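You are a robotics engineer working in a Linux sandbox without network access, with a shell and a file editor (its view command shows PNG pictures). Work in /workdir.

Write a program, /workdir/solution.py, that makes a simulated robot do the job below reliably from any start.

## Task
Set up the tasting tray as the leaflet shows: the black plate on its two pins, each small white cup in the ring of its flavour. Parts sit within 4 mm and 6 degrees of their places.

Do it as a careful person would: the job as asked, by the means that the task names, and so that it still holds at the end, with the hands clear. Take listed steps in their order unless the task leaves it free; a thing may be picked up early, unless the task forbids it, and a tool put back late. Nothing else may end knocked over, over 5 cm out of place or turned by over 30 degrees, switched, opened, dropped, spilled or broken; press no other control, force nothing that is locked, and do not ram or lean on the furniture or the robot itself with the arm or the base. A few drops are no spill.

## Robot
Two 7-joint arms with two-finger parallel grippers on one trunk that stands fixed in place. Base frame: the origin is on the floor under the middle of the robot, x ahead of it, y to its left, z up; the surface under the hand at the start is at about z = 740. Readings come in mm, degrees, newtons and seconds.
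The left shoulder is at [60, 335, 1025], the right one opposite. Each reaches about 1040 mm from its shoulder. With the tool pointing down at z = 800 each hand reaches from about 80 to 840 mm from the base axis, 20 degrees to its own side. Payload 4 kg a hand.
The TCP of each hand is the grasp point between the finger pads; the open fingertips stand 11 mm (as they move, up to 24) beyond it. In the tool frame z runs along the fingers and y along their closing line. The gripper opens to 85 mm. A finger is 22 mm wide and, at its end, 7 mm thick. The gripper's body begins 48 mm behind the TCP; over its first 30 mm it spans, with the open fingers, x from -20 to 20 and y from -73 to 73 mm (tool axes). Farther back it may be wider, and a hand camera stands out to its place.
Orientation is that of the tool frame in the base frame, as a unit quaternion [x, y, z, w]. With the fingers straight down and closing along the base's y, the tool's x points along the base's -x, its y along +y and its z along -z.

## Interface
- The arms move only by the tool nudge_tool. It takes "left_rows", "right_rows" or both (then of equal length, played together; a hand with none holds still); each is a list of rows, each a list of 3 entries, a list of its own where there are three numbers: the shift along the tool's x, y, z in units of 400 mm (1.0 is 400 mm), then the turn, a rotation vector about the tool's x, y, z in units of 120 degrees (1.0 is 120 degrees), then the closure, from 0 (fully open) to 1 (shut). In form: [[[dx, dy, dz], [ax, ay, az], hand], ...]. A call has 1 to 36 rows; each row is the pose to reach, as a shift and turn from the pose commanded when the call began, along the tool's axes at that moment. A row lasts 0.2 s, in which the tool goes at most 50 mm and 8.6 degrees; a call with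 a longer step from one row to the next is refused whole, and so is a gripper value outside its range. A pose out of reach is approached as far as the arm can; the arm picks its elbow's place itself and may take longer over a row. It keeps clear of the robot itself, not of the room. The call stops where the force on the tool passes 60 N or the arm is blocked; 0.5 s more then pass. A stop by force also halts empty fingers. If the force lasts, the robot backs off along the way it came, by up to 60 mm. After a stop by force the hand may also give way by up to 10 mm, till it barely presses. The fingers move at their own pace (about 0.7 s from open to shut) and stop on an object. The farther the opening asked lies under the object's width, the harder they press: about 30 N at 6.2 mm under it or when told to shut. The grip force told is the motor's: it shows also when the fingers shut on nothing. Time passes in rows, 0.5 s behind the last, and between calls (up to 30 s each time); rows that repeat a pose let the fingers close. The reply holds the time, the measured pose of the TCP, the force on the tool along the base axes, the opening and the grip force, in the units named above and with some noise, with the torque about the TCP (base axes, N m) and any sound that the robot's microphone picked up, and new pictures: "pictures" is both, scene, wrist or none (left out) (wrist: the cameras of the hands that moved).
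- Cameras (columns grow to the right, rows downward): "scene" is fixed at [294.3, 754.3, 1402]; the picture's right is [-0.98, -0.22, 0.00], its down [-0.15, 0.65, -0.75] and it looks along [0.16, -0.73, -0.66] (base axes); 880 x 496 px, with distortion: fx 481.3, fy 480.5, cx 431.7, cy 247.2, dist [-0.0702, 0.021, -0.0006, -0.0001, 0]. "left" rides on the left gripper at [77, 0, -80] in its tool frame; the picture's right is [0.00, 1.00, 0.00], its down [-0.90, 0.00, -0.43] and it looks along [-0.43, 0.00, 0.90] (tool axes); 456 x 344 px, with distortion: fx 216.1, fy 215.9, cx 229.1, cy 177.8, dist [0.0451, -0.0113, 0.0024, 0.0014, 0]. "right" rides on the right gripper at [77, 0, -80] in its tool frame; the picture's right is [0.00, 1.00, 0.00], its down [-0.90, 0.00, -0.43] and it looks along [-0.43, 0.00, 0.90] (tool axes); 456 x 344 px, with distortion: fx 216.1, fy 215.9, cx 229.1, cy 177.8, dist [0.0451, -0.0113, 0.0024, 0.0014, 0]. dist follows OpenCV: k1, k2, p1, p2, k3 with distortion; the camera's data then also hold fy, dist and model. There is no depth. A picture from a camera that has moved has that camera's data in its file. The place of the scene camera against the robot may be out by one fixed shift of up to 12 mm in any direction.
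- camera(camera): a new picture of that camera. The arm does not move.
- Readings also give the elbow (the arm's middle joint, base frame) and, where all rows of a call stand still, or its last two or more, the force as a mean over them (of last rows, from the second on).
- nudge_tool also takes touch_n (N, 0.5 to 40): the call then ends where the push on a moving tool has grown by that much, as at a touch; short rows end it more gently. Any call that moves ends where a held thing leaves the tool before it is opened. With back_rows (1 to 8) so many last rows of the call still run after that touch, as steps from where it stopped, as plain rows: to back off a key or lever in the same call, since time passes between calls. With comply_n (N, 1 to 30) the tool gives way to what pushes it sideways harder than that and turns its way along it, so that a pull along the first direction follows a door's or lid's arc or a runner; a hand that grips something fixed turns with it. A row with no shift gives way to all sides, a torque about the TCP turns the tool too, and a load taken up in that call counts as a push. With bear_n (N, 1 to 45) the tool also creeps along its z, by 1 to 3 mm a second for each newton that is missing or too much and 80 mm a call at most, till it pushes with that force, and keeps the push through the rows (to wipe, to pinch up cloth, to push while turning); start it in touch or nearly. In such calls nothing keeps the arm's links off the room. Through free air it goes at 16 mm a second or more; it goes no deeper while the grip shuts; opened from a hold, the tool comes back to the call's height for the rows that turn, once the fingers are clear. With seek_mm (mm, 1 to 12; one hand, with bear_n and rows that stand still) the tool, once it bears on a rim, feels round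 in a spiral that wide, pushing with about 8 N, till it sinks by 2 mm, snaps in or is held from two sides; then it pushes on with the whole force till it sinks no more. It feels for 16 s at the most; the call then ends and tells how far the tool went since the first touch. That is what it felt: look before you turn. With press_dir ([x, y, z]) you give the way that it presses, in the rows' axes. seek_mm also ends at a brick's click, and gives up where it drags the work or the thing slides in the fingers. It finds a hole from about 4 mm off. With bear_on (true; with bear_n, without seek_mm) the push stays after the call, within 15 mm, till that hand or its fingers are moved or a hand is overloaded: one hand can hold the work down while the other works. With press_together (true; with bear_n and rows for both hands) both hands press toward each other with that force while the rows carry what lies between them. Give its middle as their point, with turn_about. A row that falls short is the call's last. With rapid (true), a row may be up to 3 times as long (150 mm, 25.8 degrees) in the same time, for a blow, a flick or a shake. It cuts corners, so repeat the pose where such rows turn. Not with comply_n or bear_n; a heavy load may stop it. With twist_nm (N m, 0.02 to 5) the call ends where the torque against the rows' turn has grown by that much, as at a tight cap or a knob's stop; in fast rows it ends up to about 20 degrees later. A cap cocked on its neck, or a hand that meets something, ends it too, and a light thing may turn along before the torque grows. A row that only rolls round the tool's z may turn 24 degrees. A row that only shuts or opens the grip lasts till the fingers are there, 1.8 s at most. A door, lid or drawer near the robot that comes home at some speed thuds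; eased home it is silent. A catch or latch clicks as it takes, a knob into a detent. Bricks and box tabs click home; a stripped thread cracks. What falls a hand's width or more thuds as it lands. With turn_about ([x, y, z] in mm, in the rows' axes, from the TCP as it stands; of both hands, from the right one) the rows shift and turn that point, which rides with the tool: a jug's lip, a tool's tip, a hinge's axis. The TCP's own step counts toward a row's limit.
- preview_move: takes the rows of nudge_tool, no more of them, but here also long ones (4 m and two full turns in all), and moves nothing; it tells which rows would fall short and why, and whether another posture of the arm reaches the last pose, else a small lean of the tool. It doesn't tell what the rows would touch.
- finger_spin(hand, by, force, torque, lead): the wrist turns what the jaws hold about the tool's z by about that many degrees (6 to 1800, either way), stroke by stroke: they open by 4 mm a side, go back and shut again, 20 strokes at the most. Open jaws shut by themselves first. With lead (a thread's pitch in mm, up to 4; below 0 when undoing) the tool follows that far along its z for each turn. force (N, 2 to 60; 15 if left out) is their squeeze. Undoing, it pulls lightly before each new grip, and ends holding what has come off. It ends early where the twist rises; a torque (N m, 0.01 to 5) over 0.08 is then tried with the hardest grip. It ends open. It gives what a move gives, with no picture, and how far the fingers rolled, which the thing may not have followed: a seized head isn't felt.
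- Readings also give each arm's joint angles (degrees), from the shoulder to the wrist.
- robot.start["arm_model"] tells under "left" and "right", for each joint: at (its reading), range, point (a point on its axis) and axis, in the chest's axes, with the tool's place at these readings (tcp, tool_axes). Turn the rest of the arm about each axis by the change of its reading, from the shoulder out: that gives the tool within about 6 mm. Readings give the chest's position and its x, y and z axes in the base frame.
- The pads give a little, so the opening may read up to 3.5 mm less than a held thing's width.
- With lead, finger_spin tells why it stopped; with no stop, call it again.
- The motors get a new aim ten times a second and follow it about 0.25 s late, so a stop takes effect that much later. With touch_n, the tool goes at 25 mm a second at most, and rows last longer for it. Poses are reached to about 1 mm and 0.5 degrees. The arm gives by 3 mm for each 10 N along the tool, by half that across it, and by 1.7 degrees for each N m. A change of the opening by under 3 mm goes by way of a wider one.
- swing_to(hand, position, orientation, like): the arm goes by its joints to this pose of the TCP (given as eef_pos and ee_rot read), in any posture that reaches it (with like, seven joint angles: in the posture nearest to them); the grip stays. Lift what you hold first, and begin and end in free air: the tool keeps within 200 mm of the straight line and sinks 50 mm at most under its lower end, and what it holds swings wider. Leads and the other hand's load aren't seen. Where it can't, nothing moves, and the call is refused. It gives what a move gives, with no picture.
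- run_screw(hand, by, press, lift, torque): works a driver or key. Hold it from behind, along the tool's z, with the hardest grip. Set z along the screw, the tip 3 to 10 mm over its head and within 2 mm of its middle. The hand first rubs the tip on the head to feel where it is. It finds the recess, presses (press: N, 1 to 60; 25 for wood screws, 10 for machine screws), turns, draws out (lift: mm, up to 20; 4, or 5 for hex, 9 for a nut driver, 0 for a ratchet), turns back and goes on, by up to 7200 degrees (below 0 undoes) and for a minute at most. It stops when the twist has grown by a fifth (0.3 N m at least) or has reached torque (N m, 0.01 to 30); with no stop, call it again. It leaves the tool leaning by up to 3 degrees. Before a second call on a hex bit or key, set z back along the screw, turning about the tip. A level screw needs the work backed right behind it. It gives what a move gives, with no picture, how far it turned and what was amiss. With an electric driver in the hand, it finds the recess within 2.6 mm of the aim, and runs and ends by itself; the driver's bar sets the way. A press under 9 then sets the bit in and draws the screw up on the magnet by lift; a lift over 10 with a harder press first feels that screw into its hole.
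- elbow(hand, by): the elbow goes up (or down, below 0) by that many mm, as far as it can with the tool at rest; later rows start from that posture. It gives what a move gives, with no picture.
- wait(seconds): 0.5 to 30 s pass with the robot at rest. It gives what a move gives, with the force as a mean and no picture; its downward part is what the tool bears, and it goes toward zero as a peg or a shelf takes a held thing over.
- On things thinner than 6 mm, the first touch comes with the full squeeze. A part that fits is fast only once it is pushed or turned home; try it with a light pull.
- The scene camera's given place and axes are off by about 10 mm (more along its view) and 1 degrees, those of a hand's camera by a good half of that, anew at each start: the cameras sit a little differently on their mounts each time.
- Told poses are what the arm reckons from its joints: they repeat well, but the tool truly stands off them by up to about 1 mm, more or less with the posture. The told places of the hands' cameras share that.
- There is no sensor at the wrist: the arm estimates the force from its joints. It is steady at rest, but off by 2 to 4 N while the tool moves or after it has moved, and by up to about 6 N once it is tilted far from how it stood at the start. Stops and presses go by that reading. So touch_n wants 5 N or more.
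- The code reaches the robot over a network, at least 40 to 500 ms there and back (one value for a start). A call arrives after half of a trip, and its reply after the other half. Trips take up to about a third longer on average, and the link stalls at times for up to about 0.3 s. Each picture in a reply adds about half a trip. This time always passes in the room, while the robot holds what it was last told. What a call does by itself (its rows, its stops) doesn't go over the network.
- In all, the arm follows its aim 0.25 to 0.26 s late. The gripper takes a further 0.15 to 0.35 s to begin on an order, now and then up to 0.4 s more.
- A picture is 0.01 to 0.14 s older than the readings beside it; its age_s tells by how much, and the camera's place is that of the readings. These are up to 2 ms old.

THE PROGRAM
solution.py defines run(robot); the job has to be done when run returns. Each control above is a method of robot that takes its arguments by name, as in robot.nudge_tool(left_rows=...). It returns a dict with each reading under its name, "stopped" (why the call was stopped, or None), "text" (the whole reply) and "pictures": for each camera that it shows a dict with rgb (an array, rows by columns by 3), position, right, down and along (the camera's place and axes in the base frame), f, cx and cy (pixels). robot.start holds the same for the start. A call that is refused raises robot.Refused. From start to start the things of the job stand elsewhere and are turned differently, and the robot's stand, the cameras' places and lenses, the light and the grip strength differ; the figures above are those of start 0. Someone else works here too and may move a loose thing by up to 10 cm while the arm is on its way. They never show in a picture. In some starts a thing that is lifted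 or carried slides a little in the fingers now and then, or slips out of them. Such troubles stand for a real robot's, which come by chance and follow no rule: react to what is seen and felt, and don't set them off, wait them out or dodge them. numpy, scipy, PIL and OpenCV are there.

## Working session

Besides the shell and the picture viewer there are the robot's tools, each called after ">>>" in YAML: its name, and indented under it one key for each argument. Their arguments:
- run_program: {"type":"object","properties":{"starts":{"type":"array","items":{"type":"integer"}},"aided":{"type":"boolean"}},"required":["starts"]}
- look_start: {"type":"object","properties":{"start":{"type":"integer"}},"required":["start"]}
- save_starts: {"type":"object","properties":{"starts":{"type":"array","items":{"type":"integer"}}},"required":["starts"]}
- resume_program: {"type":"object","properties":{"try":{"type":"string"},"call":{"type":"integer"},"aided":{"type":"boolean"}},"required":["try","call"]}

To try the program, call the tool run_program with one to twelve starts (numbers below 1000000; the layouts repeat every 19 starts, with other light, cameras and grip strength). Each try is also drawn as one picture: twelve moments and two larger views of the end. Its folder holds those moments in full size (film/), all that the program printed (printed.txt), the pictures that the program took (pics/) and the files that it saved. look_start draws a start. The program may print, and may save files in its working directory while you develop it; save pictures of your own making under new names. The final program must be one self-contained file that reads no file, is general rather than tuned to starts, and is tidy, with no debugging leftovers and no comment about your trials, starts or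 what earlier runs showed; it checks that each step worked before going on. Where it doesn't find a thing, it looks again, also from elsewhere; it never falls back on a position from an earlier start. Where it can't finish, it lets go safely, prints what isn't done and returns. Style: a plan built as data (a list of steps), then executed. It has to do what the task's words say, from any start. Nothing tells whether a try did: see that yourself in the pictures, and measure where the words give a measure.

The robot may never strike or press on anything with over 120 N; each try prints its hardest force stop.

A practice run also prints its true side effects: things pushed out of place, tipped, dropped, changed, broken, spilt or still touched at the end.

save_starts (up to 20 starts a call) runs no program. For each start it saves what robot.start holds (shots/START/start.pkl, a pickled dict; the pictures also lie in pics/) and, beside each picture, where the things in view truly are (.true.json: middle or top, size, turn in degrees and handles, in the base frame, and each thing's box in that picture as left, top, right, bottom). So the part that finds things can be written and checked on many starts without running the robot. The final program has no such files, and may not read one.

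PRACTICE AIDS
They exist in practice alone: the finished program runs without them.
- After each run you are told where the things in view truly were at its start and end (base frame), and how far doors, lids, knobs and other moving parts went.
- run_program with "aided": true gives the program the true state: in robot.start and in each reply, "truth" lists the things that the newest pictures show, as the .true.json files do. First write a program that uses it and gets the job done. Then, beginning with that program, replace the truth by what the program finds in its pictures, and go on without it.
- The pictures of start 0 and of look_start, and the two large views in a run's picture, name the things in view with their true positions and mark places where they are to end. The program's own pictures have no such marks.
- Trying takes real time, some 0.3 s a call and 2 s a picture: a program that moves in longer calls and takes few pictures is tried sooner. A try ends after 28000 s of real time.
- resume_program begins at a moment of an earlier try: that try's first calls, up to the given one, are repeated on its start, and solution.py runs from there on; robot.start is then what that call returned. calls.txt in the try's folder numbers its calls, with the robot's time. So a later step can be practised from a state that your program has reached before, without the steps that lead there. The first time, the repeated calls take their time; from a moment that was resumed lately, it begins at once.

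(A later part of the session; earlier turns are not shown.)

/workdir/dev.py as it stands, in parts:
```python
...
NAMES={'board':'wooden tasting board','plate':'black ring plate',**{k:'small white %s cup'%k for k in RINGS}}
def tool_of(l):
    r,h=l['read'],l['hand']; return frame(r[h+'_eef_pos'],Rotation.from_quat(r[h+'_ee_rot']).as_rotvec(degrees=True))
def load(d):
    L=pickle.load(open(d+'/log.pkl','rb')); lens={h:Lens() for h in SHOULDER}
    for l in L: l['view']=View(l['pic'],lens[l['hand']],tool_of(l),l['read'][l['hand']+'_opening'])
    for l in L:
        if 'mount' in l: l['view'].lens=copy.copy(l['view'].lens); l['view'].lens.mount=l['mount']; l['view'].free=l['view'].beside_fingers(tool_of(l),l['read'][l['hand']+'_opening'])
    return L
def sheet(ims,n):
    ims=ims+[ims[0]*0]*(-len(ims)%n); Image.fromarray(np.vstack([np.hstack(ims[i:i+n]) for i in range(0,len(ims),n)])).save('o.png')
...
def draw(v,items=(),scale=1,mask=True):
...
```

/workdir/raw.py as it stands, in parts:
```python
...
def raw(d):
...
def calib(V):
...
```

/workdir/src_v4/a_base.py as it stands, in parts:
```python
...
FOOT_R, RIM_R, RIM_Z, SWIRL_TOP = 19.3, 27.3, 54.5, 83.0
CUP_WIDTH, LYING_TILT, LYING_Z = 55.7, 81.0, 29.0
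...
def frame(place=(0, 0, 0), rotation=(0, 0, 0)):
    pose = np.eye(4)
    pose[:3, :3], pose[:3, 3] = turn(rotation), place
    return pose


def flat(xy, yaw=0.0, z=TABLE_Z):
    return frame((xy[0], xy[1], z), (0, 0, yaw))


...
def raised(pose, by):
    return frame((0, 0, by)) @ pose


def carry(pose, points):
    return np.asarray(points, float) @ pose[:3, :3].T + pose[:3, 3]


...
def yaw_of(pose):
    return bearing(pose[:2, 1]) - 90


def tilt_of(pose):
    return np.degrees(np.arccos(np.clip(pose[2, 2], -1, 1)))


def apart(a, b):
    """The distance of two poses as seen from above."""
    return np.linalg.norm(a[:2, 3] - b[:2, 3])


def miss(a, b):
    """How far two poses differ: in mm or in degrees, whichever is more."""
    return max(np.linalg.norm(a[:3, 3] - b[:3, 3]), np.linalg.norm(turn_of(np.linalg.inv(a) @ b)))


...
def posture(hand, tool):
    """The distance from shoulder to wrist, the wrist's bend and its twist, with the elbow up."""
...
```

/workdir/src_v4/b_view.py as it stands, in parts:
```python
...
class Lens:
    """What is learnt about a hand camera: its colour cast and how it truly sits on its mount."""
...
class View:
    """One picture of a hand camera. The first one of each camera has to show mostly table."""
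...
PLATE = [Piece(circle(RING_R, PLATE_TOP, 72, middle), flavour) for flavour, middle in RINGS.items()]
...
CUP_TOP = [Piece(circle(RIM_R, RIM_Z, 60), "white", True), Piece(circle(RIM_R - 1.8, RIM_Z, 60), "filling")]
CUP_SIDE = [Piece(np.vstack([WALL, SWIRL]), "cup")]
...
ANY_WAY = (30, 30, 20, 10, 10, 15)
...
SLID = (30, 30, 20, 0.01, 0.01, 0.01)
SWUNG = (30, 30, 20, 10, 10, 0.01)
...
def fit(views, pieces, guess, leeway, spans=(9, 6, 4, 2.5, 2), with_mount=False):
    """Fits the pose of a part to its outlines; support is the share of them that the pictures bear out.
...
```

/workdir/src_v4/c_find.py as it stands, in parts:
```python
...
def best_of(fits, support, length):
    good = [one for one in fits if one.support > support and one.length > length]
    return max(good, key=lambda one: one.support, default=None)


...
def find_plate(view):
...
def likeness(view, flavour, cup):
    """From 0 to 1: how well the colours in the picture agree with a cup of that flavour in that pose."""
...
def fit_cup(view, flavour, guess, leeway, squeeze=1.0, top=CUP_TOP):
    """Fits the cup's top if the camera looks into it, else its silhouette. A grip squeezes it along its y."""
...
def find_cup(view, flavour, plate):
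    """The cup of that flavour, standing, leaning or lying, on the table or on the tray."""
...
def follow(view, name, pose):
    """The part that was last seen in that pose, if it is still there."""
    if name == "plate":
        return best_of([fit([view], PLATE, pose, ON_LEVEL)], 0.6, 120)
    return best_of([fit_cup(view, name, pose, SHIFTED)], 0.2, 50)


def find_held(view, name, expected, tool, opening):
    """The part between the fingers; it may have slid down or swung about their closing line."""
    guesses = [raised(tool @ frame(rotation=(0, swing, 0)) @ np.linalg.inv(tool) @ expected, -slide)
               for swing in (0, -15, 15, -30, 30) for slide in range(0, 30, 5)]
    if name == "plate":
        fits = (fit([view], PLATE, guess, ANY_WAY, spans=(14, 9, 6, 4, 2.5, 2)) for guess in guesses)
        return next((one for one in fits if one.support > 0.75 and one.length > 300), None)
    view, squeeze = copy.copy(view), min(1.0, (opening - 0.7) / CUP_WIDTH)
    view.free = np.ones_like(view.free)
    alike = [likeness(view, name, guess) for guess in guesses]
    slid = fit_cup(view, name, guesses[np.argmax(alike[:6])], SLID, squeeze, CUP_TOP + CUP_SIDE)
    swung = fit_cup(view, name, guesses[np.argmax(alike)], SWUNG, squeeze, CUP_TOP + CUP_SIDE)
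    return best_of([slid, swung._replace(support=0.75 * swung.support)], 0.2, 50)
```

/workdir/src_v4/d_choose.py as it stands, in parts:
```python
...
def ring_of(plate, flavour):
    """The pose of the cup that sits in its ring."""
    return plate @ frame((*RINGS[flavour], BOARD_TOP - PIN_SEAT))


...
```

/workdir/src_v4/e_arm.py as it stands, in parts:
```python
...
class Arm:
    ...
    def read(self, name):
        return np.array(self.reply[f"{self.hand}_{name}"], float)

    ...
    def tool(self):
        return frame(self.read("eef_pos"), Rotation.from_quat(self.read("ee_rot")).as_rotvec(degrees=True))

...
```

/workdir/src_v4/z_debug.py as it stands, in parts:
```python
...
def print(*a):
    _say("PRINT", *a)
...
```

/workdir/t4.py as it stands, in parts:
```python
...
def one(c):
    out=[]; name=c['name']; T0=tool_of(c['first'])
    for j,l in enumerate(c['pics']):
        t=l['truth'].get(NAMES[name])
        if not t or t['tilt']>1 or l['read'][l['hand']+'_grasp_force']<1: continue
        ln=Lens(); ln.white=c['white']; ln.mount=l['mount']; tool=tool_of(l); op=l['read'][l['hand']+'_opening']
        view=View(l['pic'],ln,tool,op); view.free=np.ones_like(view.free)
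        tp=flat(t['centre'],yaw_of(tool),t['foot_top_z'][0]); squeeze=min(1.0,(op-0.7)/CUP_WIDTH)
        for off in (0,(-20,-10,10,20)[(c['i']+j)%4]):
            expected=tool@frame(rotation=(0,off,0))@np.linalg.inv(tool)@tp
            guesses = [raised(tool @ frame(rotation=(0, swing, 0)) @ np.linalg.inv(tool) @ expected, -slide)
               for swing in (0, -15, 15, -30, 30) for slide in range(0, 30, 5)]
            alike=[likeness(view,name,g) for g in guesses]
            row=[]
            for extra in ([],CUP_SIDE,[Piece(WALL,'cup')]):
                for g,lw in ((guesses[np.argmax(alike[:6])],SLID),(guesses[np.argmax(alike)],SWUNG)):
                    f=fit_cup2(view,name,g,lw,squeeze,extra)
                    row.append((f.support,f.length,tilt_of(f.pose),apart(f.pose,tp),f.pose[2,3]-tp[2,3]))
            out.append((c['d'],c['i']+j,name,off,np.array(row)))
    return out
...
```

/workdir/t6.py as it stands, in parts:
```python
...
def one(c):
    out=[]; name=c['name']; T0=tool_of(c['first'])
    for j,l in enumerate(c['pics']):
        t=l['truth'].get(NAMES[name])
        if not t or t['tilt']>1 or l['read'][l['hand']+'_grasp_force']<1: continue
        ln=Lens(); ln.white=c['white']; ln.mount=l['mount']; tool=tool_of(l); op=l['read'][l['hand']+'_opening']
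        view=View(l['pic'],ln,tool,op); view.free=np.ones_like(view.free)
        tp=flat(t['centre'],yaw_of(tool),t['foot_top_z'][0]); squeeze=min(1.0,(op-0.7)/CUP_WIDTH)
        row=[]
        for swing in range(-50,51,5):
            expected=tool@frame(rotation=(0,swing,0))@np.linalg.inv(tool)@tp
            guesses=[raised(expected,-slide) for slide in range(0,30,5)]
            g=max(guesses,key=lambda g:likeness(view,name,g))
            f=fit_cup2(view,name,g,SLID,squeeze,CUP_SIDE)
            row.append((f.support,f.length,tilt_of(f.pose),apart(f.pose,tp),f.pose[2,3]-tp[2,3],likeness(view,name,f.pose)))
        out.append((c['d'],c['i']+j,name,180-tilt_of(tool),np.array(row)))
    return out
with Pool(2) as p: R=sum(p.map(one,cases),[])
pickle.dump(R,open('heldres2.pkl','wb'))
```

>>> run_program:
  starts: [322,323,324,325,326,327,328,329,330,331,332,333]

```text
start 322: the program ran to its end; ended at 351 s after 182 calls; force stops 0; side effects: none; picture: runs/061_start322/film.png
truly, at the start (base frame, mm): wooden tasting board middle [590.0, 144.0, 767.0], turned -10.0 degrees; black ring plate middle [719.0, 443.0, 761.0], turned 32.0 degrees; small white chocolate cup middle [491.0, -34.0, 779.0], turned -64.0 degrees; small white strawberry cup middle [607.0, -209.0, 780.0], turned -170.0 degrees; small white green tea cup middle [728.0, -155.0, 781.0], turned -17.0 degrees; small white mango cup middle [643.0, -66.0, 782.0], turned -79.0 degrees
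truly, at the end (base frame, mm): wooden tasting board middle [590.0, 144.0, 767.0], turned -10.0 degrees; black ring plate middle [590.0, 144.0, 801.0], turned -10.0 degrees; small white chocolate cup middle [551.0, 204.0, 795.0], turned -94.0 degrees; small white strawberry cup middle [649.0, 185.0, 796.0], turned -37.0 degrees; small white green tea cup middle [532.0, 103.0, 797.0], turned 68.0 degrees; small white mango cup middle [631.0, 85.0, 798.0], turned -31.0 degrees
The tray is set.

start 323: the program ran to its end; ended at 320 s after 164 calls; force stops 0; side effects: none; picture: runs/061_start323/film.png
truly, at the start (base frame, mm): wooden tasting board middle [419.0, 30.0, 767.0], turned -14.0 degrees; black ring plate middle [525.0, 356.0, 761.0], turned 97.0 degrees; small white chocolate cup middle [524.0, -156.0, 779.0], turned -102.0 degrees; small white strawberry cup middle [355.0, -205.0, 780.0], turned 114.0 degrees; small white green tea cup middle [631.0, -157.0, 781.0], turned 115.0 degrees; small white mango cup middle [658.0, 27.0, 782.0], turned 74.0 degrees; leaflet middle [824.0, 43.0, 873.0], turned -89.0 degrees
truly, at the end (base frame, mm): wooden tasting board middle [419.0, 30.0, 767.0], turned -14.0 degrees; black ring plate middle [419.0, 30.0, 801.0], turned -15.0 degrees; small white chocolate cup middle [382.0, 90.0, 795.0], turned 5.0 degrees; small white strawberry cup middle [480.0, 66.0, 796.0], turned 161.0 degrees; small white green tea cup middle [357.0, -7.0, 797.0], turned 156.0 degrees; small white mango cup middle [455.0, -31.0, 798.0], turned 1.0 degrees; black draw lever middle [554.0, -810.0, 812.0], turned -90.0 degrees
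The tray is set.

start 324: the program ran to its end; ended at 483 s after 227 calls; force stops 0; side effects: none; picture: runs/061_start324/film.png
truly, at the start (base frame, mm): wooden tasting board middle [684.0, 129.0, 767.0], turned -115.0 degrees; black ring plate middle [610.0, 473.0, 761.0], turned -8.0 degrees; small white chocolate cup middle [481.0, 117.0, 779.0], turned -93.0 degrees; small white strawberry cup middle [724.0, -246.0, 780.0], turned -29.0 degrees; small white green tea cup middle [623.0, -296.0, 781.0], turned -168.0 degrees; small white mango cup middle [788.0, -119.0, 782.0], turned -151.0 degrees
truly, at the end (base frame, mm): wooden tasting board middle [684.0, 129.0, 767.0], turned -115.0 degrees; black ring plate middle [684.0, 129.0, 801.0], turned -115.0 degrees; small white chocolate cup middle [749.0, 155.0, 795.0], turned -74.0 degrees; small white strawberry cup middle [708.0, 64.0, 796.0], turned 17.0 degrees; small white green tea cup middle [659.0, 196.0, 797.0], turned -55.0 degrees; small white mango cup middle [618.0, 104.0, 798.0], turned -103.0 degrees
put the green tea cup in its ring: it does not go down into its place
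The tray is set.

start 325: the program ran to its end; ended at 334 s after 161 calls; force stops 0; side effects: none; picture: runs/061_start325/film.png
truly, at the start (base frame, mm): wooden tasting board middle [546.0, 241.0, 767.0], turned -11.0 degrees; black ring plate middle [651.0, 521.0, 761.0], turned -2.0 degrees; small white chocolate cup middle [752.0, -187.0, 779.0], turned 154.0 degrees; small white strawberry cup middle [592.0, 10.0, 780.0], turned -3.0 degrees; small white green tea cup middle [769.0, 39.0, 781.0], turned -104.0 degrees; small white mango cup middle [768.0, 236.0, 782.0], turned 134.0 degrees
truly, at the end (base frame, mm): wooden tasting board middle [546.0, 241.0, 767.0], turned -11.0 degrees; black ring plate middle [546.0, 241.0, 801.0], turned -12.0 degrees; small white chocolate cup middle [507.0, 301.0, 795.0], turned -131.0 degrees; small white strawberry cup middle [604.0, 281.0, 796.0], turned 14.0 degrees; small white green tea cup middle [488.0, 202.0, 797.0], turned 166.0 degrees; small white mango cup middle [585.0, 182.0, 798.0], turned 38.0 degrees; black draw lever middle [654.0, -710.0, 812.0], turned -90.0 degrees; steel draw valve middle [590.0, -710.0, 770.0], turned -90.0 degrees; cream draw lever middle [654.0, -770.0, 812.0], turned -90.0 degrees; steel draw valve middle [590.0, -770.0, 770.0], turned -90.0 degrees
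The tray is set.

start 326: the program ran to its end; ended at 365 s after 164 calls; force stops 0; side effects: none; picture: runs/061_start326/film.png
truly, at the start (base frame, mm): wooden tasting board middle [430.0, 11.0, 767.0], turned 84.0 degrees; black ring plate middle [536.0, 292.0, 761.0], turned 56.0 degrees; small white chocolate cup middle [752.0, -217.0, 779.0], turned 172.0 degrees; small white strawberry cup middle [318.0, -156.0, 780.0], turned -149.0 degrees; small white green tea cup middle [510.0, -301.0, 781.0], turned -110.0 degrees; small white mango cup middle [658.0, -56.0, 782.0], turned 135.0 degrees; leaflet middle [823.0, 128.0, 873.0], turned -89.0 degrees
truly, at the end (base frame, mm): wooden tasting board middle [430.0, 11.0, 767.0], turned 84.0 degrees; black ring plate middle [430.0, 10.0, 801.0], turned 84.0 degrees; small white chocolate cup middle [375.0, -35.0, 795.0], turned -123.0 degrees; small white strawberry cup middle [386.0, 65.0, 796.0], turned -167.0 degrees; small white green tea cup middle [473.0, -43.0, 797.0], turned -140.0 degrees; small white mango cup middle [484.0, 55.0, 798.0], turned 108.0 degrees
The tray is set.

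start 327: the program ran to its end; ended at 379 s after 178 calls; force stops 0; side effects: none; picture: runs/061_start327/film.png
truly, at the start (base frame, mm): wooden tasting board middle [680.0, 81.0, 767.0], turned -128.0 degrees; black ring plate middle [818.0, 386.0, 761.0], turned 57.0 degrees; small white chocolate cup middle [604.0, -379.0, 779.0], turned -134.0 degrees; small white strawberry cup middle [781.0, -363.0, 780.0], turned -161.0 degrees; small white green tea cup middle [754.0, -217.0, 781.0], turned 40.0 degrees; small white mango cup middle [536.0, -170.0, 782.0], turned -154.0 degrees
truly, at the end (base frame, mm): wooden tasting board middle [680.0, 81.0, 767.0], turned -128.0 degrees; black ring plate middle [681.0, 80.0, 801.0], turned -128.0 degrees; small white chocolate cup middle [751.0, 90.0, 795.0], turned -67.0 degrees; small white strawberry cup middle [689.0, 11.0, 796.0], turned -106.0 degrees; small white green tea cup middle [671.0, 151.0, 797.0], turned 83.0 degrees; small white mango cup middle [610.0, 72.0, 798.0], turned -149.0 degrees
put the plate on its pins: it has moved
The tray is set.

start 328: the program ran to its end; ended at 360 s after 161 calls; force stops 0; side effects: none; picture: runs/061_start328/film.png
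truly, at the start (base frame, mm): wooden tasting board middle [495.0, 172.0, 767.0], turned -86.0 degrees; black ring plate middle [575.0, 538.0, 761.0], turned 169.0 degrees; small white chocolate cup middle [500.0, -296.0, 779.0], turned -131.0 degrees; small white strawberry cup middle [325.0, -133.0, 780.0], turned -152.0 degrees; small white green tea cup middle [509.0, -77.0, 781.0], turned 93.0 degrees; small white mango cup middle [610.0, -24.0, 782.0], turned -172.0 degrees; leaflet middle [810.0, 109.0, 873.0], turned -106.0 degrees
truly, at the end (base frame, mm): wooden tasting board middle [496.0, 172.0, 767.0], turned -86.0 degrees; black ring plate middle [496.0, 172.0, 801.0], turned -86.0 degrees; small white chocolate cup middle [544.0, 226.0, 795.0], turned -64.0 degrees; small white strawberry cup middle [549.0, 127.0, 796.0], turned -91.0 degrees; small white green tea cup middle [442.0, 220.0, 797.0], turned 88.0 degrees; small white mango cup middle [449.0, 119.0, 798.0], turned 166.0 degrees; black draw lever middle [554.0, -760.0, 812.0], turned -90.0 degrees; steel draw valve middle [490.0, -760.0, 770.0], turned -90.0 degrees; cream draw lever middle [554.0, -820.0, 812.0], turned -90.0 degrees
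The tray is set.

start 329: the program ran to its end; ended at 396 s after 180 calls; force stops 0; side effects: none; picture: runs/061_start329/film.png
truly, at the start (base frame, mm): wooden tasting board middle [583.0, 168.0, 767.0], turned -92.0 degrees; black ring plate middle [519.0, 531.0, 761.0], turned -128.0 degrees; small white chocolate cup middle [493.0, -14.0, 779.0], turned 146.0 degrees; small white strawberry cup middle [700.0, -219.0, 780.0], turned -112.0 degrees; small white green tea cup middle [355.0, -94.0, 781.0], turned -53.0 degrees; small white mango cup middle [534.0, -134.0, 782.0], turned -97.0 degrees; leaflet middle [836.0, 122.0, 873.0], turned -83.0 degrees
truly, at the end (base frame, mm): wooden tasting board middle [583.0, 168.0, 767.0], turned -92.0 degrees; black ring plate middle [584.0, 168.0, 801.0], turned -92.0 degrees; small white chocolate cup middle [635.0, 216.0, 795.0], turned -140.0 degrees; small white strawberry cup middle [632.0, 117.0, 796.0], turned -34.0 degrees; small white green tea cup middle [536.0, 220.0, 797.0], turned -10.0 degrees; small white mango cup middle [531.0, 118.0, 798.0], turned -33.0 degrees; black draw lever middle [554.0, -760.0, 812.0], turned -90.0 degrees; steel draw valve middle [490.0, -760.0, 770.0], turned -90.0 degrees; cream draw lever middle [554.0, -820.0, 812.0], turned -90.0 degrees
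put the plate on its pins: the left arm was stopped: stopped in row 8 (left hand): the held thing left the tool; the commanded pose is now the measured one
The tray is set.

start 330: the program ran to its end; ended at 335 s after 169 calls; force stops 0; side effects: none; picture: runs/061_start330/film.png
truly, at the start (base frame, mm): wooden tasting board middle [464.0, 126.0, 767.0], turned 85.0 degrees; black ring plate middle [562.0, 427.0, 761.0], turned -79.0 degrees; small white chocolate cup middle [642.0, -214.0, 779.0], turned -124.0 degrees; small white strawberry cup middle [584.0, -67.0, 780.0], turned 83.0 degrees; small white green tea cup middle [702.0, 135.0, 781.0], turned 138.0 degrees; small white mango cup middle [716.0, -92.0, 782.0], turned -70.0 degrees
truly, at the end (base frame, mm): wooden tasting board middle [464.0, 126.0, 767.0], turned 85.0 degrees; black ring plate middle [463.0, 126.0, 801.0], turned 85.0 degrees; small white chocolate cup middle [407.0, 82.0, 795.0], turned -126.0 degrees; small white strawberry cup middle [419.0, 181.0, 796.0], turned 19.0 degrees; small white green tea cup middle [509.0, 73.0, 797.0], turned 129.0 degrees; small white mango cup middle [517.0, 171.0, 798.0], turned -63.0 degrees; black draw lever middle [604.0, -810.0, 812.0], turned -90.0 degrees
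The tray is set.

start 331: the program ran to its end; ended at 325 s after 166 calls; force stops 0; side effects: none; picture: runs/061_start331/film.png
truly, at the start (base frame, mm): wooden tasting board middle [581.0, 225.0, 767.0], turned 108.0 degrees; black ring plate middle [569.0, 506.0, 761.0], turned 129.0 degrees; small white chocolate cup middle [448.0, 40.0, 779.0], turned 135.0 degrees; small white strawberry cup middle [395.0, 261.0, 780.0], turned -124.0 degrees; small white green tea cup middle [595.0, -16.0, 781.0], turned 107.0 degrees; small white mango cup middle [425.0, -80.0, 782.0], turned 69.0 degrees
truly, at the end (base frame, mm): wooden tasting board middle [581.0, 225.0, 767.0], turned 108.0 degrees; black ring plate middle [580.0, 225.0, 801.0], turned 108.0 degrees; small white chocolate cup middle [548.0, 161.0, 795.0], turned -150.0 degrees; small white strawberry cup middle [517.0, 257.0, 796.0], turned -100.0 degrees; small white green tea cup middle [643.0, 193.0, 797.0], turned 153.0 degrees; small white mango cup middle [613.0, 288.0, 798.0], turned 132.0 degrees; black draw lever middle [554.0, -710.0, 812.0], turned -90.0 degrees; steel draw valve middle [490.0, -710.0, 770.0], turned -90.0 degrees; cream draw lever middle [554.0, -770.0, 812.0], turned -90.0 degrees; steel draw valve middle [490.0, -770.0, 770.0], turned -90.0 degrees; green drying board middle [490.0, -770.0, 750.0], turned -90.0 degrees; brown draw lever middle [554.0, -830.0, 812.0], turned -90.0 degrees
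put the chocolate cup in its ring: it has moved
The tray is set.

start 332: the program ran to its end; ended at 334 s after 162 calls; force stops 0; side effects: none; picture: runs/061_start332/film.png
truly, at the start (base frame, mm): wooden tasting board middle [461.0, 256.0, 767.0], turned 4.0 degrees; black ring plate middle [533.0, 529.0, 761.0], turned -46.0 degrees; small white chocolate cup middle [781.0, -76.0, 779.0], turned 175.0 degrees; small white strawberry cup middle [425.0, 1.0, 780.0], turned -69.0 degrees; small white green tea cup middle [736.0, 179.0, 781.0], turned -168.0 degrees; small white mango cup middle [566.0, 71.0, 782.0], turned 50.0 degrees
truly, at the end (base frame, mm): wooden tasting board middle [461.0, 256.0, 767.0], turned 4.0 degrees; black ring plate middle [461.0, 256.0, 801.0], turned 3.0 degrees; small white chocolate cup middle [408.0, 303.0, 795.0], turned -101.0 degrees; small white strawberry cup middle [508.0, 308.0, 796.0], turned -22.0 degrees; small white green tea cup middle [415.0, 203.0, 797.0], turned 104.0 degrees; small white mango cup middle [514.0, 209.0, 798.0], turned 97.0 degrees; black draw lever middle [604.0, -660.0, 812.0], turned -90.0 degrees; steel draw valve middle [540.0, -660.0, 770.0], turned -90.0 degrees; cream draw lever middle [604.0, -720.0, 812.0], turned -90.0 degrees; steel draw valve middle [540.0, -720.0, 770.0], turned -90.0 degrees; green drying board middle [540.0, -720.0, 750.0], turned -90.0 degrees; brown draw lever middle [604.0, -780.0, 812.0], turned -90.0 degrees; steel draw valve middle [540.0, -780.0, 770.0], turned -90.0 degrees
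The tray is set.

start 333: the program ran to its end; ended at 350 s after 167 calls; force stops 0; side effects: none; picture: runs/061_start333/film.png
truly, at the start (base frame, mm): wooden tasting board middle [610.0, 114.0, 767.0], turned -100.0 degrees; black ring plate middle [483.0, 392.0, 761.0], turned -138.0 degrees; small white chocolate cup middle [514.0, -99.0, 779.0], turned 71.0 degrees; small white strawberry cup middle [439.0, -202.0, 780.0], turned -135.0 degrees; small white green tea cup middle [692.0, -381.0, 781.0], turned -33.0 degrees; small white mango cup middle [650.0, -239.0, 782.0], turned -105.0 degrees; spoon carton middle [920.0, -360.0, 770.0], turned -96.0 degrees
truly, at the end (base frame, mm): wooden tasting board middle [610.0, 114.0, 767.0], turned -100.0 degrees; black ring plate middle [610.0, 114.0, 801.0], turned -100.0 degrees; small white chocolate cup middle [667.0, 155.0, 795.0], turned 138.0 degrees; small white strawberry cup middle [651.0, 57.0, 796.0], turned -93.0 degrees; small white green tea cup middle [569.0, 172.0, 797.0], turned -42.0 degrees; small white mango cup middle [551.0, 74.0, 798.0], turned -121.0 degrees
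The tray is set.
```

```bash
cd /workdir && cat > meas.py <<'E'
import numpy as np,sys
R=[(-50,50),(50,50),(-50,-50),(50,-50)]
for line in sys.stdin:
    s,bx,by,ba,px,py,pa,*c=map(float,line.split()); a=np.radians(ba); M=np.array([[np.cos(a),-np.sin(a)],[np.sin(a),np.cos(a)]])
    print(int(s),'plate %.1f mm %.0f deg'%(np.hypot(px-bx,py-by),abs(pa-ba)),'cups',np.linalg.norm(np.reshape(c,(4,2))-(np.array(R)@M.T+(bx,by)),axis=1).round(1))
E
python3 meas.py <<'E'
322 590 144 -10 590 144 -10 551 204 649 185 532 103 631 85
323 419 30 -14 419 30 -15 382 90 480 66 357 -7 455 -31
324 684 129 -115 684 129 -115 749 155 708 64 659 196 618 104
325 546 241 -11 546 241 -12 507 301 604 281 488 202 585 182
326 430 11 84 430 10 84 375 -35 386 65 473 -43 484 55
327 680 81 -128 681 80 -128 751 90 689 11 671 151 610 72
328 496 172 -86 496 172 -86 544 226 549 127 442 220 449 119
329 583 168 -92 584 168 -92 635 216 632 117 536 220 531 118
330 464 126 85 463 126 85 407 82 419 181 509 73 517 171
331 581 225 108 580 225 108 548 161 517 257 643 193 613 288
332 461 256 4 461 256 3 408 303 508 308 415 203 514 209
333 610 114 -100 610 114 -100 667 155 651 57 569 172 551 74
E
cat > t.py <<'E'
exec(open('raw.py').read())
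V=raw('runs/061_start324')
for k,v in V.items():
    if 120<k<215: print(k,v.hand,v.tool[:3,3],'%.1f %.0f'%(tilt_of(v.tool),yaw_of(v.tool)))
E
python3 t.py
```

```text
322 plate 0.0 mm 0 deg cups [2.6 1.2 0.4 1.2]
323 plate 0.0 mm 1 deg cups [0.8 0.6 1.5 0.6]
324 plate 0.0 mm 0 deg cups [2.3 1.5 1.  0.9]
325 plate 0.0 mm 1 deg cups [1.5 0.8 0.8 0.7]
326 plate 1.0 mm 0 deg cups [1.5 1.1 1.8 1.1]
327 plate 1.4 mm 0 deg cups [0.9 0.4 0.4 0.4]
328 plate 0.0 mm 0 deg cups [1.7 1.4 1.7 0.7]
329 plate 1.0 mm 0 deg cups [0.4 1.1 1.3 1.8]
330 plate 1.0 mm 0 deg cups [3.2 0.9 1.3 1.3]
331 plate 1.0 mm 0 deg cups [1.3 1.  1.  0.1]
332 plate 0.0 mm 1 deg cups [0.7 1.5 0.5 0.7]
333 plate 0.0 mm 0 deg cups [1.  1.  0.4 1.2]
121 right [698.03  43.36 877.83] 160.3 -118
127 right [709.61  67.97 841.58] 159.8 -117
129 right [709.48  67.26 844.27] 160.3 -118
131 right [709.69  67.66 840.78] 159.8 -117
137 right [659.5   35.21 897.78] 168.0 -148
139 right [ 565.09 -299.06  913.86] 168.0 -176
145 left [ 627.34 -297.84  847.59] 149.9 -230
151 left [ 625.52 -298.97  787.04] 149.8 -230
157 left [ 625.75 -299.05  901.85] 150.0 -233
161 left [667.5  230.71 915.59] 150.1 78
166 left [657.2  190.95 862.95] 150.4 78
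168 left [658.24 190.38 864.5 ] 149.9 78
182 left [603.05 208.49 936.27] 167.5 -193
184 left [ 460.72  348.78 1080.58] 168.2 -180
186 left [ 641.7   350.13 1079.75] 168.0 -180
190 right [ 461.21 -168.41 1078.98] 167.9 -180
192 right [ 641.52 -169.36 1078.25] 168.3 -180
194 right [ 573.79 -306.85  916.18] 167.6 -177
198 right [ 633.55 -307.15  847.45] 150.1 -227
201 right [ 633.86 -306.55  787.56] 150.1 -226
207 right [ 632.92 -305.47  900.71] 149.6 -229
210 right [644.11 167.48 900.09] 149.8 -117
```

```bash
cd /workdir && cat > t.py <<'E'
exec(open('raw.py').read())
V=raw('runs/061_start324'); calib(V); print(V[139].lens.mount,V[145].lens.mount)
c=find_cup(V[139],'green tea',None); print(c.pose[:3,3])
pose=flat(c.pose[:2,3],yaw_of(V[151].tool))
for k in (145,151):
    f=follow(V[k],'green tea',pose); pose=f.pose; print(k,pose[:3,3],f.support)
held=np.linalg.inv(V[151].tool)@pose
ims=[]
for k in (157,161,166,168):
    v=V[k]; f=find_held(v,'green tea',v.tool@held,v.tool,52.6); held=np.linalg.inv(v.tool)@f.pose
    p=find_plate(v)
    print(k,f.pose[:3,3],'%.1f'%tilt_of(f.pose),f.support,carry(held,(0,0,RIM_Z)),p and ring_of(p.pose,'green tea')[:3,3],posture('left',v.tool),posture('left',raised(v.tool,-39)))
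    ims.append(draw(v,[(f.pose,CUP_TOP+CUP_SIDE)],2,False))
sheet(ims,2)
E
python3 t.py; sed -n 138,160p runs/061_start324/calls.txt | tr '\n' ';'
```

```text
[ 2.2   7.85 -2.27  0.02  0.07  0.47] [-0.73 -6.51  5.66  0.18  0.32 -0.27]
[ 622.92 -295.03  740.  ]
145 [ 622.14 -295.54  740.16] 0.7708391547364266
151 [ 622.15 -295.51  740.34] 0.7606370735347502
157 [ 629.4  -302.97  840.44] 10.9 0.4471400532072824 [-8.21  0.47  4.37] None (np.float64(710.1773833444443), np.float64(54.48436665772301), np.float64(-5.794676288175647)) (np.float64(703.2559807583217), np.float64(49.071209926816664), np.float64(-6.014849700041507))
161 [666.79 225.41 850.52] 10.8 0.5145428450739273 [-9.94  0.53  7.58] [658.38 196.41 756.91] (np.float64(656.0646095093922), np.float64(81.96373397889205), np.float64(-113.11519547474718)) (np.float64(647.7249024562427), np.float64(77.57165302916762), np.float64(-115.62869270075223))
166 [656.84 185.96 797.89] 10.5 0.4953926399496141 [-9.96  0.48  7.53] [658.27 196.35 756.33] (np.float64(633.1970665595977), np.float64(72.51615105730878), np.float64(-114.89636679418507)) (np.float64(627.7802906078566), np.float64(68.65019052659461), np.float64(-117.35766981092264))
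168 [657.61 184.88 799.47] 11.0 0.4955559981067853 [-9.97  0.48  7.55] [658.31 196.47 757.07] (np.float64(635.4211529142107), np.float64(73.24671506818584), np.float64(-114.84834205775108)) (np.float64(630.0098707064346), np.float64(69.39769745993384), np.float64(-117.31892317794794))
138 277.7 s nudge_tool;139 277.9 s camera;140 280.3 s nudge_tool;141 281.8 s nudge_tool;142 283.1 s wait;143 284.8 s nudge_tool;144 289.8 s nudge_tool;145 291.2 s nudge_tool;146 297.6 s nudge_tool;147 299.2 s nudge_tool;148 300.8 s nudge_tool;149 303.0 s nudge_tool;150 306.7 s nudge_tool;151 306.9 s camera;152 312.0 s nudge_tool;153 312.2 s camera;154 315.4 s nudge_tool;155 315.7 s camera;156 321.4 s nudge_tool;157 324.0 s nudge_tool;158 324.3 s camera;159 327.8 s nudge_tool;160 328.1 s camera;
```

View /workdir/o.png

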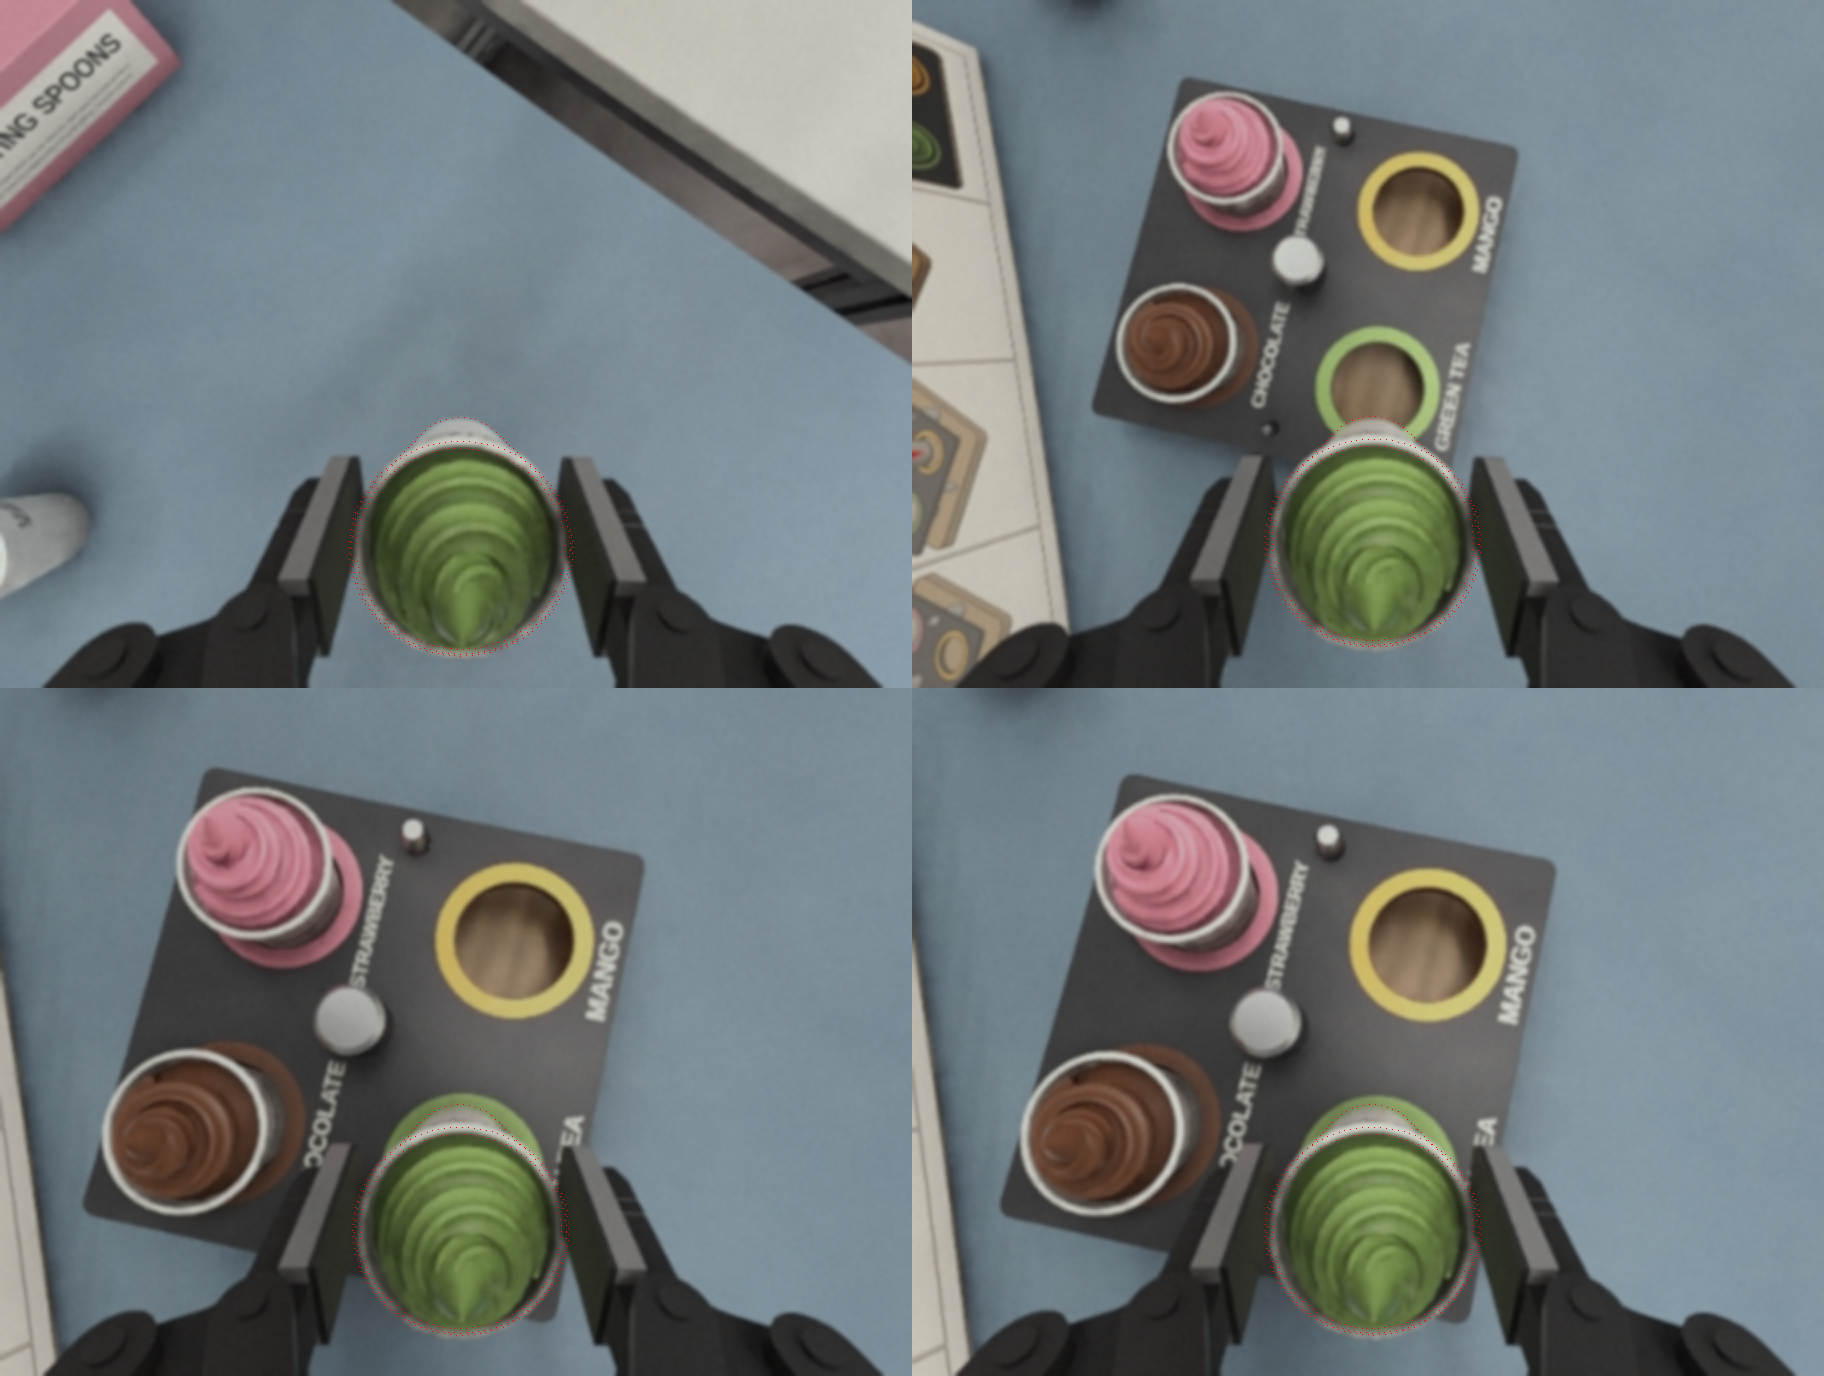

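```bash
cd /workdir && python3 - <<'E'
s=open('t4.py').read()
a=s.index("        for off in"); b=s.index("    return out\nwith Pool")
s=s[:a]+'''        for off in (0,(-20,-10,10,20,-7,7)[(c['i']+j)%6]):
            expected=tool@frame(rotation=(0,off,0))@np.linalg.inv(tool)@tp
            gs=[max([raised(tool @ frame(rotation=(0, swing, 0)) @ np.linalg.inv(tool) @ expected, -slide) for slide in range(0, 30, 5)],key=lambda g:likeness(view,name,g))
               for swing in (0, -12, 12, -24, 24)]
            fs=[fit_cup(view,name,gs[0],SLID,squeeze,CUP_TOP+CUP_SIDE)]+[fit_cup(view,name,g,SWUNG,squeeze,CUP_TOP+CUP_SIDE) for g in gs]
            row=[(f.support,f.length,tilt_of(f.pose),apart(f.pose,tp),tilt_of(np.linalg.inv(expected)@f.pose),np.linalg.norm(carry(f.pose,(0,0,RIM_Z))-carry(expected,(0,0,RIM_Z)))) for f in fs]
            out.append((c['d'],c['i']+j,name,off,np.array(row)))
'''+s[b:].replace('heldres','heldres3')
open('t6.py','w').write(s)
E
time python3 t6.py; cat > t7.py <<'E'
import pickle,numpy as np
np.set_printoptions(precision=2,suppress=True,linewidth=220)
R=pickle.load(open('heldres3.pkl','rb'))
A=np.array([r[4] for r in R]); off=np.abs([r[3] for r in R]); print([(o,(off==o).sum()) for o in (0,7,10,20)])
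print('slid shift',np.percentile(A[off==0,0,5],[50,90,99,100]))
for w in (0.75,0.85,0.9,0.95,1,1.05):
  for slope in (0,0.003,0.006):
    S=A[...,0]*np.r_[1,[w]*5]*(1-slope*A[...,4]); e=A[np.arange(len(A)),S.argmax(1)]
    print(w,slope,''.join(' | %d: >4:%d >6:%d max %.0f'%(o,(e[off==o,3]>4).sum(),(e[off==o,3]>6).sum(),e[off==o,3].max()) for o in (0,7,10,20)))
E
python3 t7.py; cat runs/0[2-6]*/out.txt | grep "find_held [cgms]" | grep -o "truetilt [0-9]* .*moved \[[^]]*\]" | python3 -c "
import sys,re,numpy as np
r=[]
for l in sys.stdin:
    t=int(l.split()[1]); m=np.array(re.search(r'moved \[(.*)\]',l)[1].split(),float); r.append((t,np.linalg.norm(m),m[2]))
r=np.array(r); u=r[r[:,0]<25]; print(len(u),np.percentile(u[:,1],[50,90,95,99])); print(np.round(u[(u[:,1]>4.5)|(u[:,0]>3)],1).tolist())"
```

```text
[(0, np.int64(484)), (7, np.int64(187)), (10, np.int64(145)), (20, np.int64(152))]
slid shift [2.83 4.02 5.25 6.17]
0.75 0  | 0: >4:2 >6:0 max 5 | 7: >4:127 >6:121 max 12 | 10: >4:75 >6:68 max 13 | 20: >4:25 >6:21 max 27
0.75 0.003  | 0: >4:2 >6:0 max 5 | 7: >4:134 >6:127 max 12 | 10: >4:83 >6:79 max 13 | 20: >4:27 >6:24 max 27
0.75 0.006  | 0: >4:2 >6:0 max 5 | 7: >4:142 >6:135 max 12 | 10: >4:94 >6:92 max 13 | 20: >4:36 >6:34 max 27
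0.85 0  | 0: >4:8 >6:2 max 9 | 7: >4:71 >6:65 max 26 | 10: >4:33 >6:25 max 29 | 20: >4:18 >6:14 max 37
0.85 0.003  | 0: >4:6 >6:1 max 9 | 7: >4:79 >6:72 max 10 | 10: >4:40 >6:33 max 12 | 20: >4:19 >6:16 max 27
0.85 0.006  | 0: >4:3 >6:0 max 5 | 7: >4:90 >6:84 max 10 | 10: >4:47 >6:40 max 12 | 20: >4:22 >6:20 max 27
0.9 0  | 0: >4:10 >6:4 max 20 | 7: >4:42 >6:35 max 26 | 10: >4:26 >6:16 max 29 | 20: >4:15 >6:11 max 37
0.9 0.003  | 0: >4:8 >6:2 max 9 | 7: >4:52 >6:45 max 9 | 10: >4:27 >6:19 max 12 | 20: >4:17 >6:13 max 27
0.9 0.006  | 0: >4:5 >6:1 max 8 | 7: >4:62 >6:55 max 9 | 10: >4:33 >6:24 max 12 | 20: >4:19 >6:17 max 27
0.95 0  | 0: >4:18 >6:9 max 32 | 7: >4:28 >6:24 max 26 | 10: >4:20 >6:10 max 29 | 20: >4:13 >6:8 max 37
0.95 0.003  | 0: >4:12 >6:4 max 9 | 7: >4:30 >6:25 max 9 | 10: >4:24 >6:15 max 29 | 20: >4:14 >6:10 max 29
0.95 0.006  | 0: >4:7 >6:2 max 8 | 7: >4:35 >6:30 max 9 | 10: >4:26 >6:17 max 12 | 20: >4:19 >6:16 max 27
1 0  | 0: >4:34 >6:16 max 32 | 7: >4:19 >6:10 max 34 | 10: >4:18 >6:8 max 38 | 20: >4:12 >6:7 max 37
1 0.003  | 0: >4:26 >6:8 max 20 | 7: >4:24 >6:15 max 15 | 10: >4:19 >6:10 max 29 | 20: >4:12 >6:5 max 29
1 0.006  | 0: >4:17 >6:3 max 8 | 7: >4:26 >6:17 max 9 | 10: >4:22 >6:12 max 29 | 20: >4:16 >6:13 max 29
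1.05 0  | 0: >4:43 >6:20 max 32 | 7: >4:16 >6:7 max 34 | 10: >4:17 >6:6 max 38 | 20: >4:12 >6:7 max 37
1.05 0.003  | 0: >4:32 >6:8 max 20 | 7: >4:17 >6:7 max 15 | 10: >4:16 >6:5 max 29 | 20: >4:12 >6:5 max 29
1.05 0.006  | 0: >4:24 >6:4 max 8 | 7: >4:19 >6:10 max 15 | 10: >4:17 >6:6 max 29 | 20: >4:13 >6:8 max 29
522 [ 1.04880885  3.04614027  3.88374647 11.10493334]
[[10.0, 26.0, -26.0], [10.0, 0.3, 0.2], [1.0, 7.5, -7.4], [0.0, 5.7, -5.6], [6.0, 7.9, -7.9], [5.0, 3.3, -3.3], [4.0, 0.6, 0.5], [1.0, 11.3, -11.3], [0.0, 5.7, -5.7], [1.0, 8.7, -8.6], [1.0, 9.1, -9.1], [0.0, 19.0, -18.8], [4.0, 0.6, 0.4], [4.0, 0.4, -0.4], [0.0, 7.4, -7.4], [2.0, 4.6, -4.2], [0.0, 5.7, -5.5], [0.0, 5.1, -5.1], [4.0, 2.3, -1.3], [5.0, 0.1, -0.1], [2.0, 18.6, -18.6], [4.0, 1.2, -1.1], [4.0, 0.1, -0.0], [1.0, 18.5, -18.4], [0.0, 10.2, 3.6], [8.0, 0.5, -0.5], [4.0, 0.7, -0.2], [4.0, 0.2, -0.2], [0.0, 4.8, 2.8], [0.0, 6.3, -6.3], [3.0, 13.1, -13.1], [1.0, 6.9, -6.9], [0.0, 5.0, 4.9]]
real	3m21.141s
user	6m31.089s
sys	0m1.365s
```

```bash
cd /workdir && python3 - <<'E'
s=open('src/c_find.py').read()
a=s.index('def find_held(')
s=s[:a]+'''def find_held(view, name, expected, tool, opening):
    """The part between the fingers. It may have slid down, and in sliding have swung about their closing line."""
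    swings = [tool @ frame(rotation=(0, swing, 0)) @ np.linalg.inv(tool) @ expected for swing in (0, -13, 13, -26, 26)]
    slides = [[raised(pose, -slide) for slide in range(0, 30, 5)] for pose in swings]
    if name == "plate":
        fits = (fit([view], PLATE, guess, ANY_WAY, spans=(14, 9, 6, 4, 2.5, 2)) for guess in itertools.chain(*slides))
        return next((one for one in fits if one.support > 0.75 and one.length > 300), None)
    view, squeeze = copy.copy(view), min(1.0, (opening - 0.7) / CUP_WIDTH)
    view.free = np.ones_like(view.free)
    guesses = [max(poses, key=lambda pose: likeness(view, name, pose)) for poses in slides]
    fits = [fit_cup(view, name, guesses[0], SLID, squeeze, CUP_TOP + CUP_SIDE)]
    trust = 1.0 if miss(fits[0].pose, expected) > 4.5 else 0.75
    for guess in guesses:
        swung = fit_cup(view, name, guess, SWUNG, squeeze, CUP_TOP + CUP_SIDE)
        fits.append(swung._replace(support=swung.support * (trust - tilt_of(np.linalg.inv(expected) @ swung.pose) / 170)))
    return best_of(fits, 0.2, 50)


'''
open('src/c_find.py','w').write(s)
E
python3 t.py | cut -c1-100
cat > t8.py <<'E'
exec(open('dev.py').read())
from multiprocessing import Pool
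cv2.setNumThreads(1)
cases=pickle.load(open('held.pkl','rb'))
def mk(l,c):
    ln=Lens(); ln.white=c['white']; ln.mount=l['mount']; tool=tool_of(l); op=l['read'][l['hand']+'_opening']
    return View(l['pic'],ln,tool,op),tool,op
def one(c):
    out=[]; name=c['name']; v,T0,_=mk(c['first'],c); t=c['first']['truth'][NAMES[name]]
    f=follow(v,name,flat(t['centre'],yaw_of(T0),t['foot_top_z'][0]))
    if not f: return []
    held=np.linalg.inv(T0)@f.pose
    for j,l in enumerate(c['pics']):
        t=l['truth'].get(NAMES[name]); v,tool,op=mk(l,c)
        if not t or l['read'][l['hand']+'_grasp_force']<1: break
        f=find_held(v,name,tool@held,tool,op)
        if not f: print('none',c['d'],c['i']+j); break
        held=np.linalg.inv(tool)@f.pose; e=carry(f.pose,(0,0,t['size'][2]/2))-t['centre']
        out.append((np.hypot(*e[:2]),e[2],tilt_of(f.pose),t['tilt'],f.support))
        if abs(out[-1][2]-t['tilt'])>3 or out[-1][0]>4: print(c['d'],c['i']+j,name,np.array(out[-1]))
    return out
with Pool(2) as p: R=np.array(sum(p.map(one,cases),[]))
print(len(R)); print(np.percentile(R,[0,5,50,95,100],axis=0))
E
time python3 t8.py
```

```text
[ 2.2   7.85 -2.27  0.02  0.07  0.47] [-0.73 -6.51  5.66  0.18  0.32 -0.27]
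[ 622.92 -295.03  740.  ]
145 [ 622.14 -295.54  740.16] 0.7708391547364266
151 [ 622.15 -295.51  740.34] 0.7606370735347502
157 [ 629.51 -303.09  840.68] 11.0 0.5851921231071104 [-8.06  0.45  4.2 ] None (np.float64(710.17738
161 [666.78 225.29 850.63] 10.9 0.5220077526535831 [-9.89  0.53  7.51] [658.38 196.41 756.91] (np.fl
166 [656.81 185.84 797.94] 10.6 0.4940849484455108 [-9.93  0.49  7.51] [658.27 196.35 756.33] (np.fl
168 [657.58 184.75 799.59] 11.1 0.5006669384013888 [-9.9   0.49  7.47] [658.31 196.47 757.07] (np.fl
runs/022_start5 44 mango [4.24 4.42 0.21 0.   0.49]
runs/022_start5 45 mango [4.51 3.54 0.12 0.   0.44]
runs/047_start198 43 chocolate [0.44 1.04 5.71 0.   0.46]
runs/047_start198 44 chocolate [0.83 1.36 5.55 0.   0.41]
runs/047_start198 45 chocolate [1.34 1.19 2.76 8.   0.4 ]
489
[[ 0.09 -0.26  0.    0.    0.37]
 [ 0.36  0.68  0.    0.    0.42]
 [ 1.31  2.16  0.26  0.    0.53]
 [ 2.72  4.07  1.01  1.    0.69]
 [ 4.51  4.85  9.69 10.    0.77]]
real	1m57.348s
user	3m43.255s
sys	0m1.480s
```

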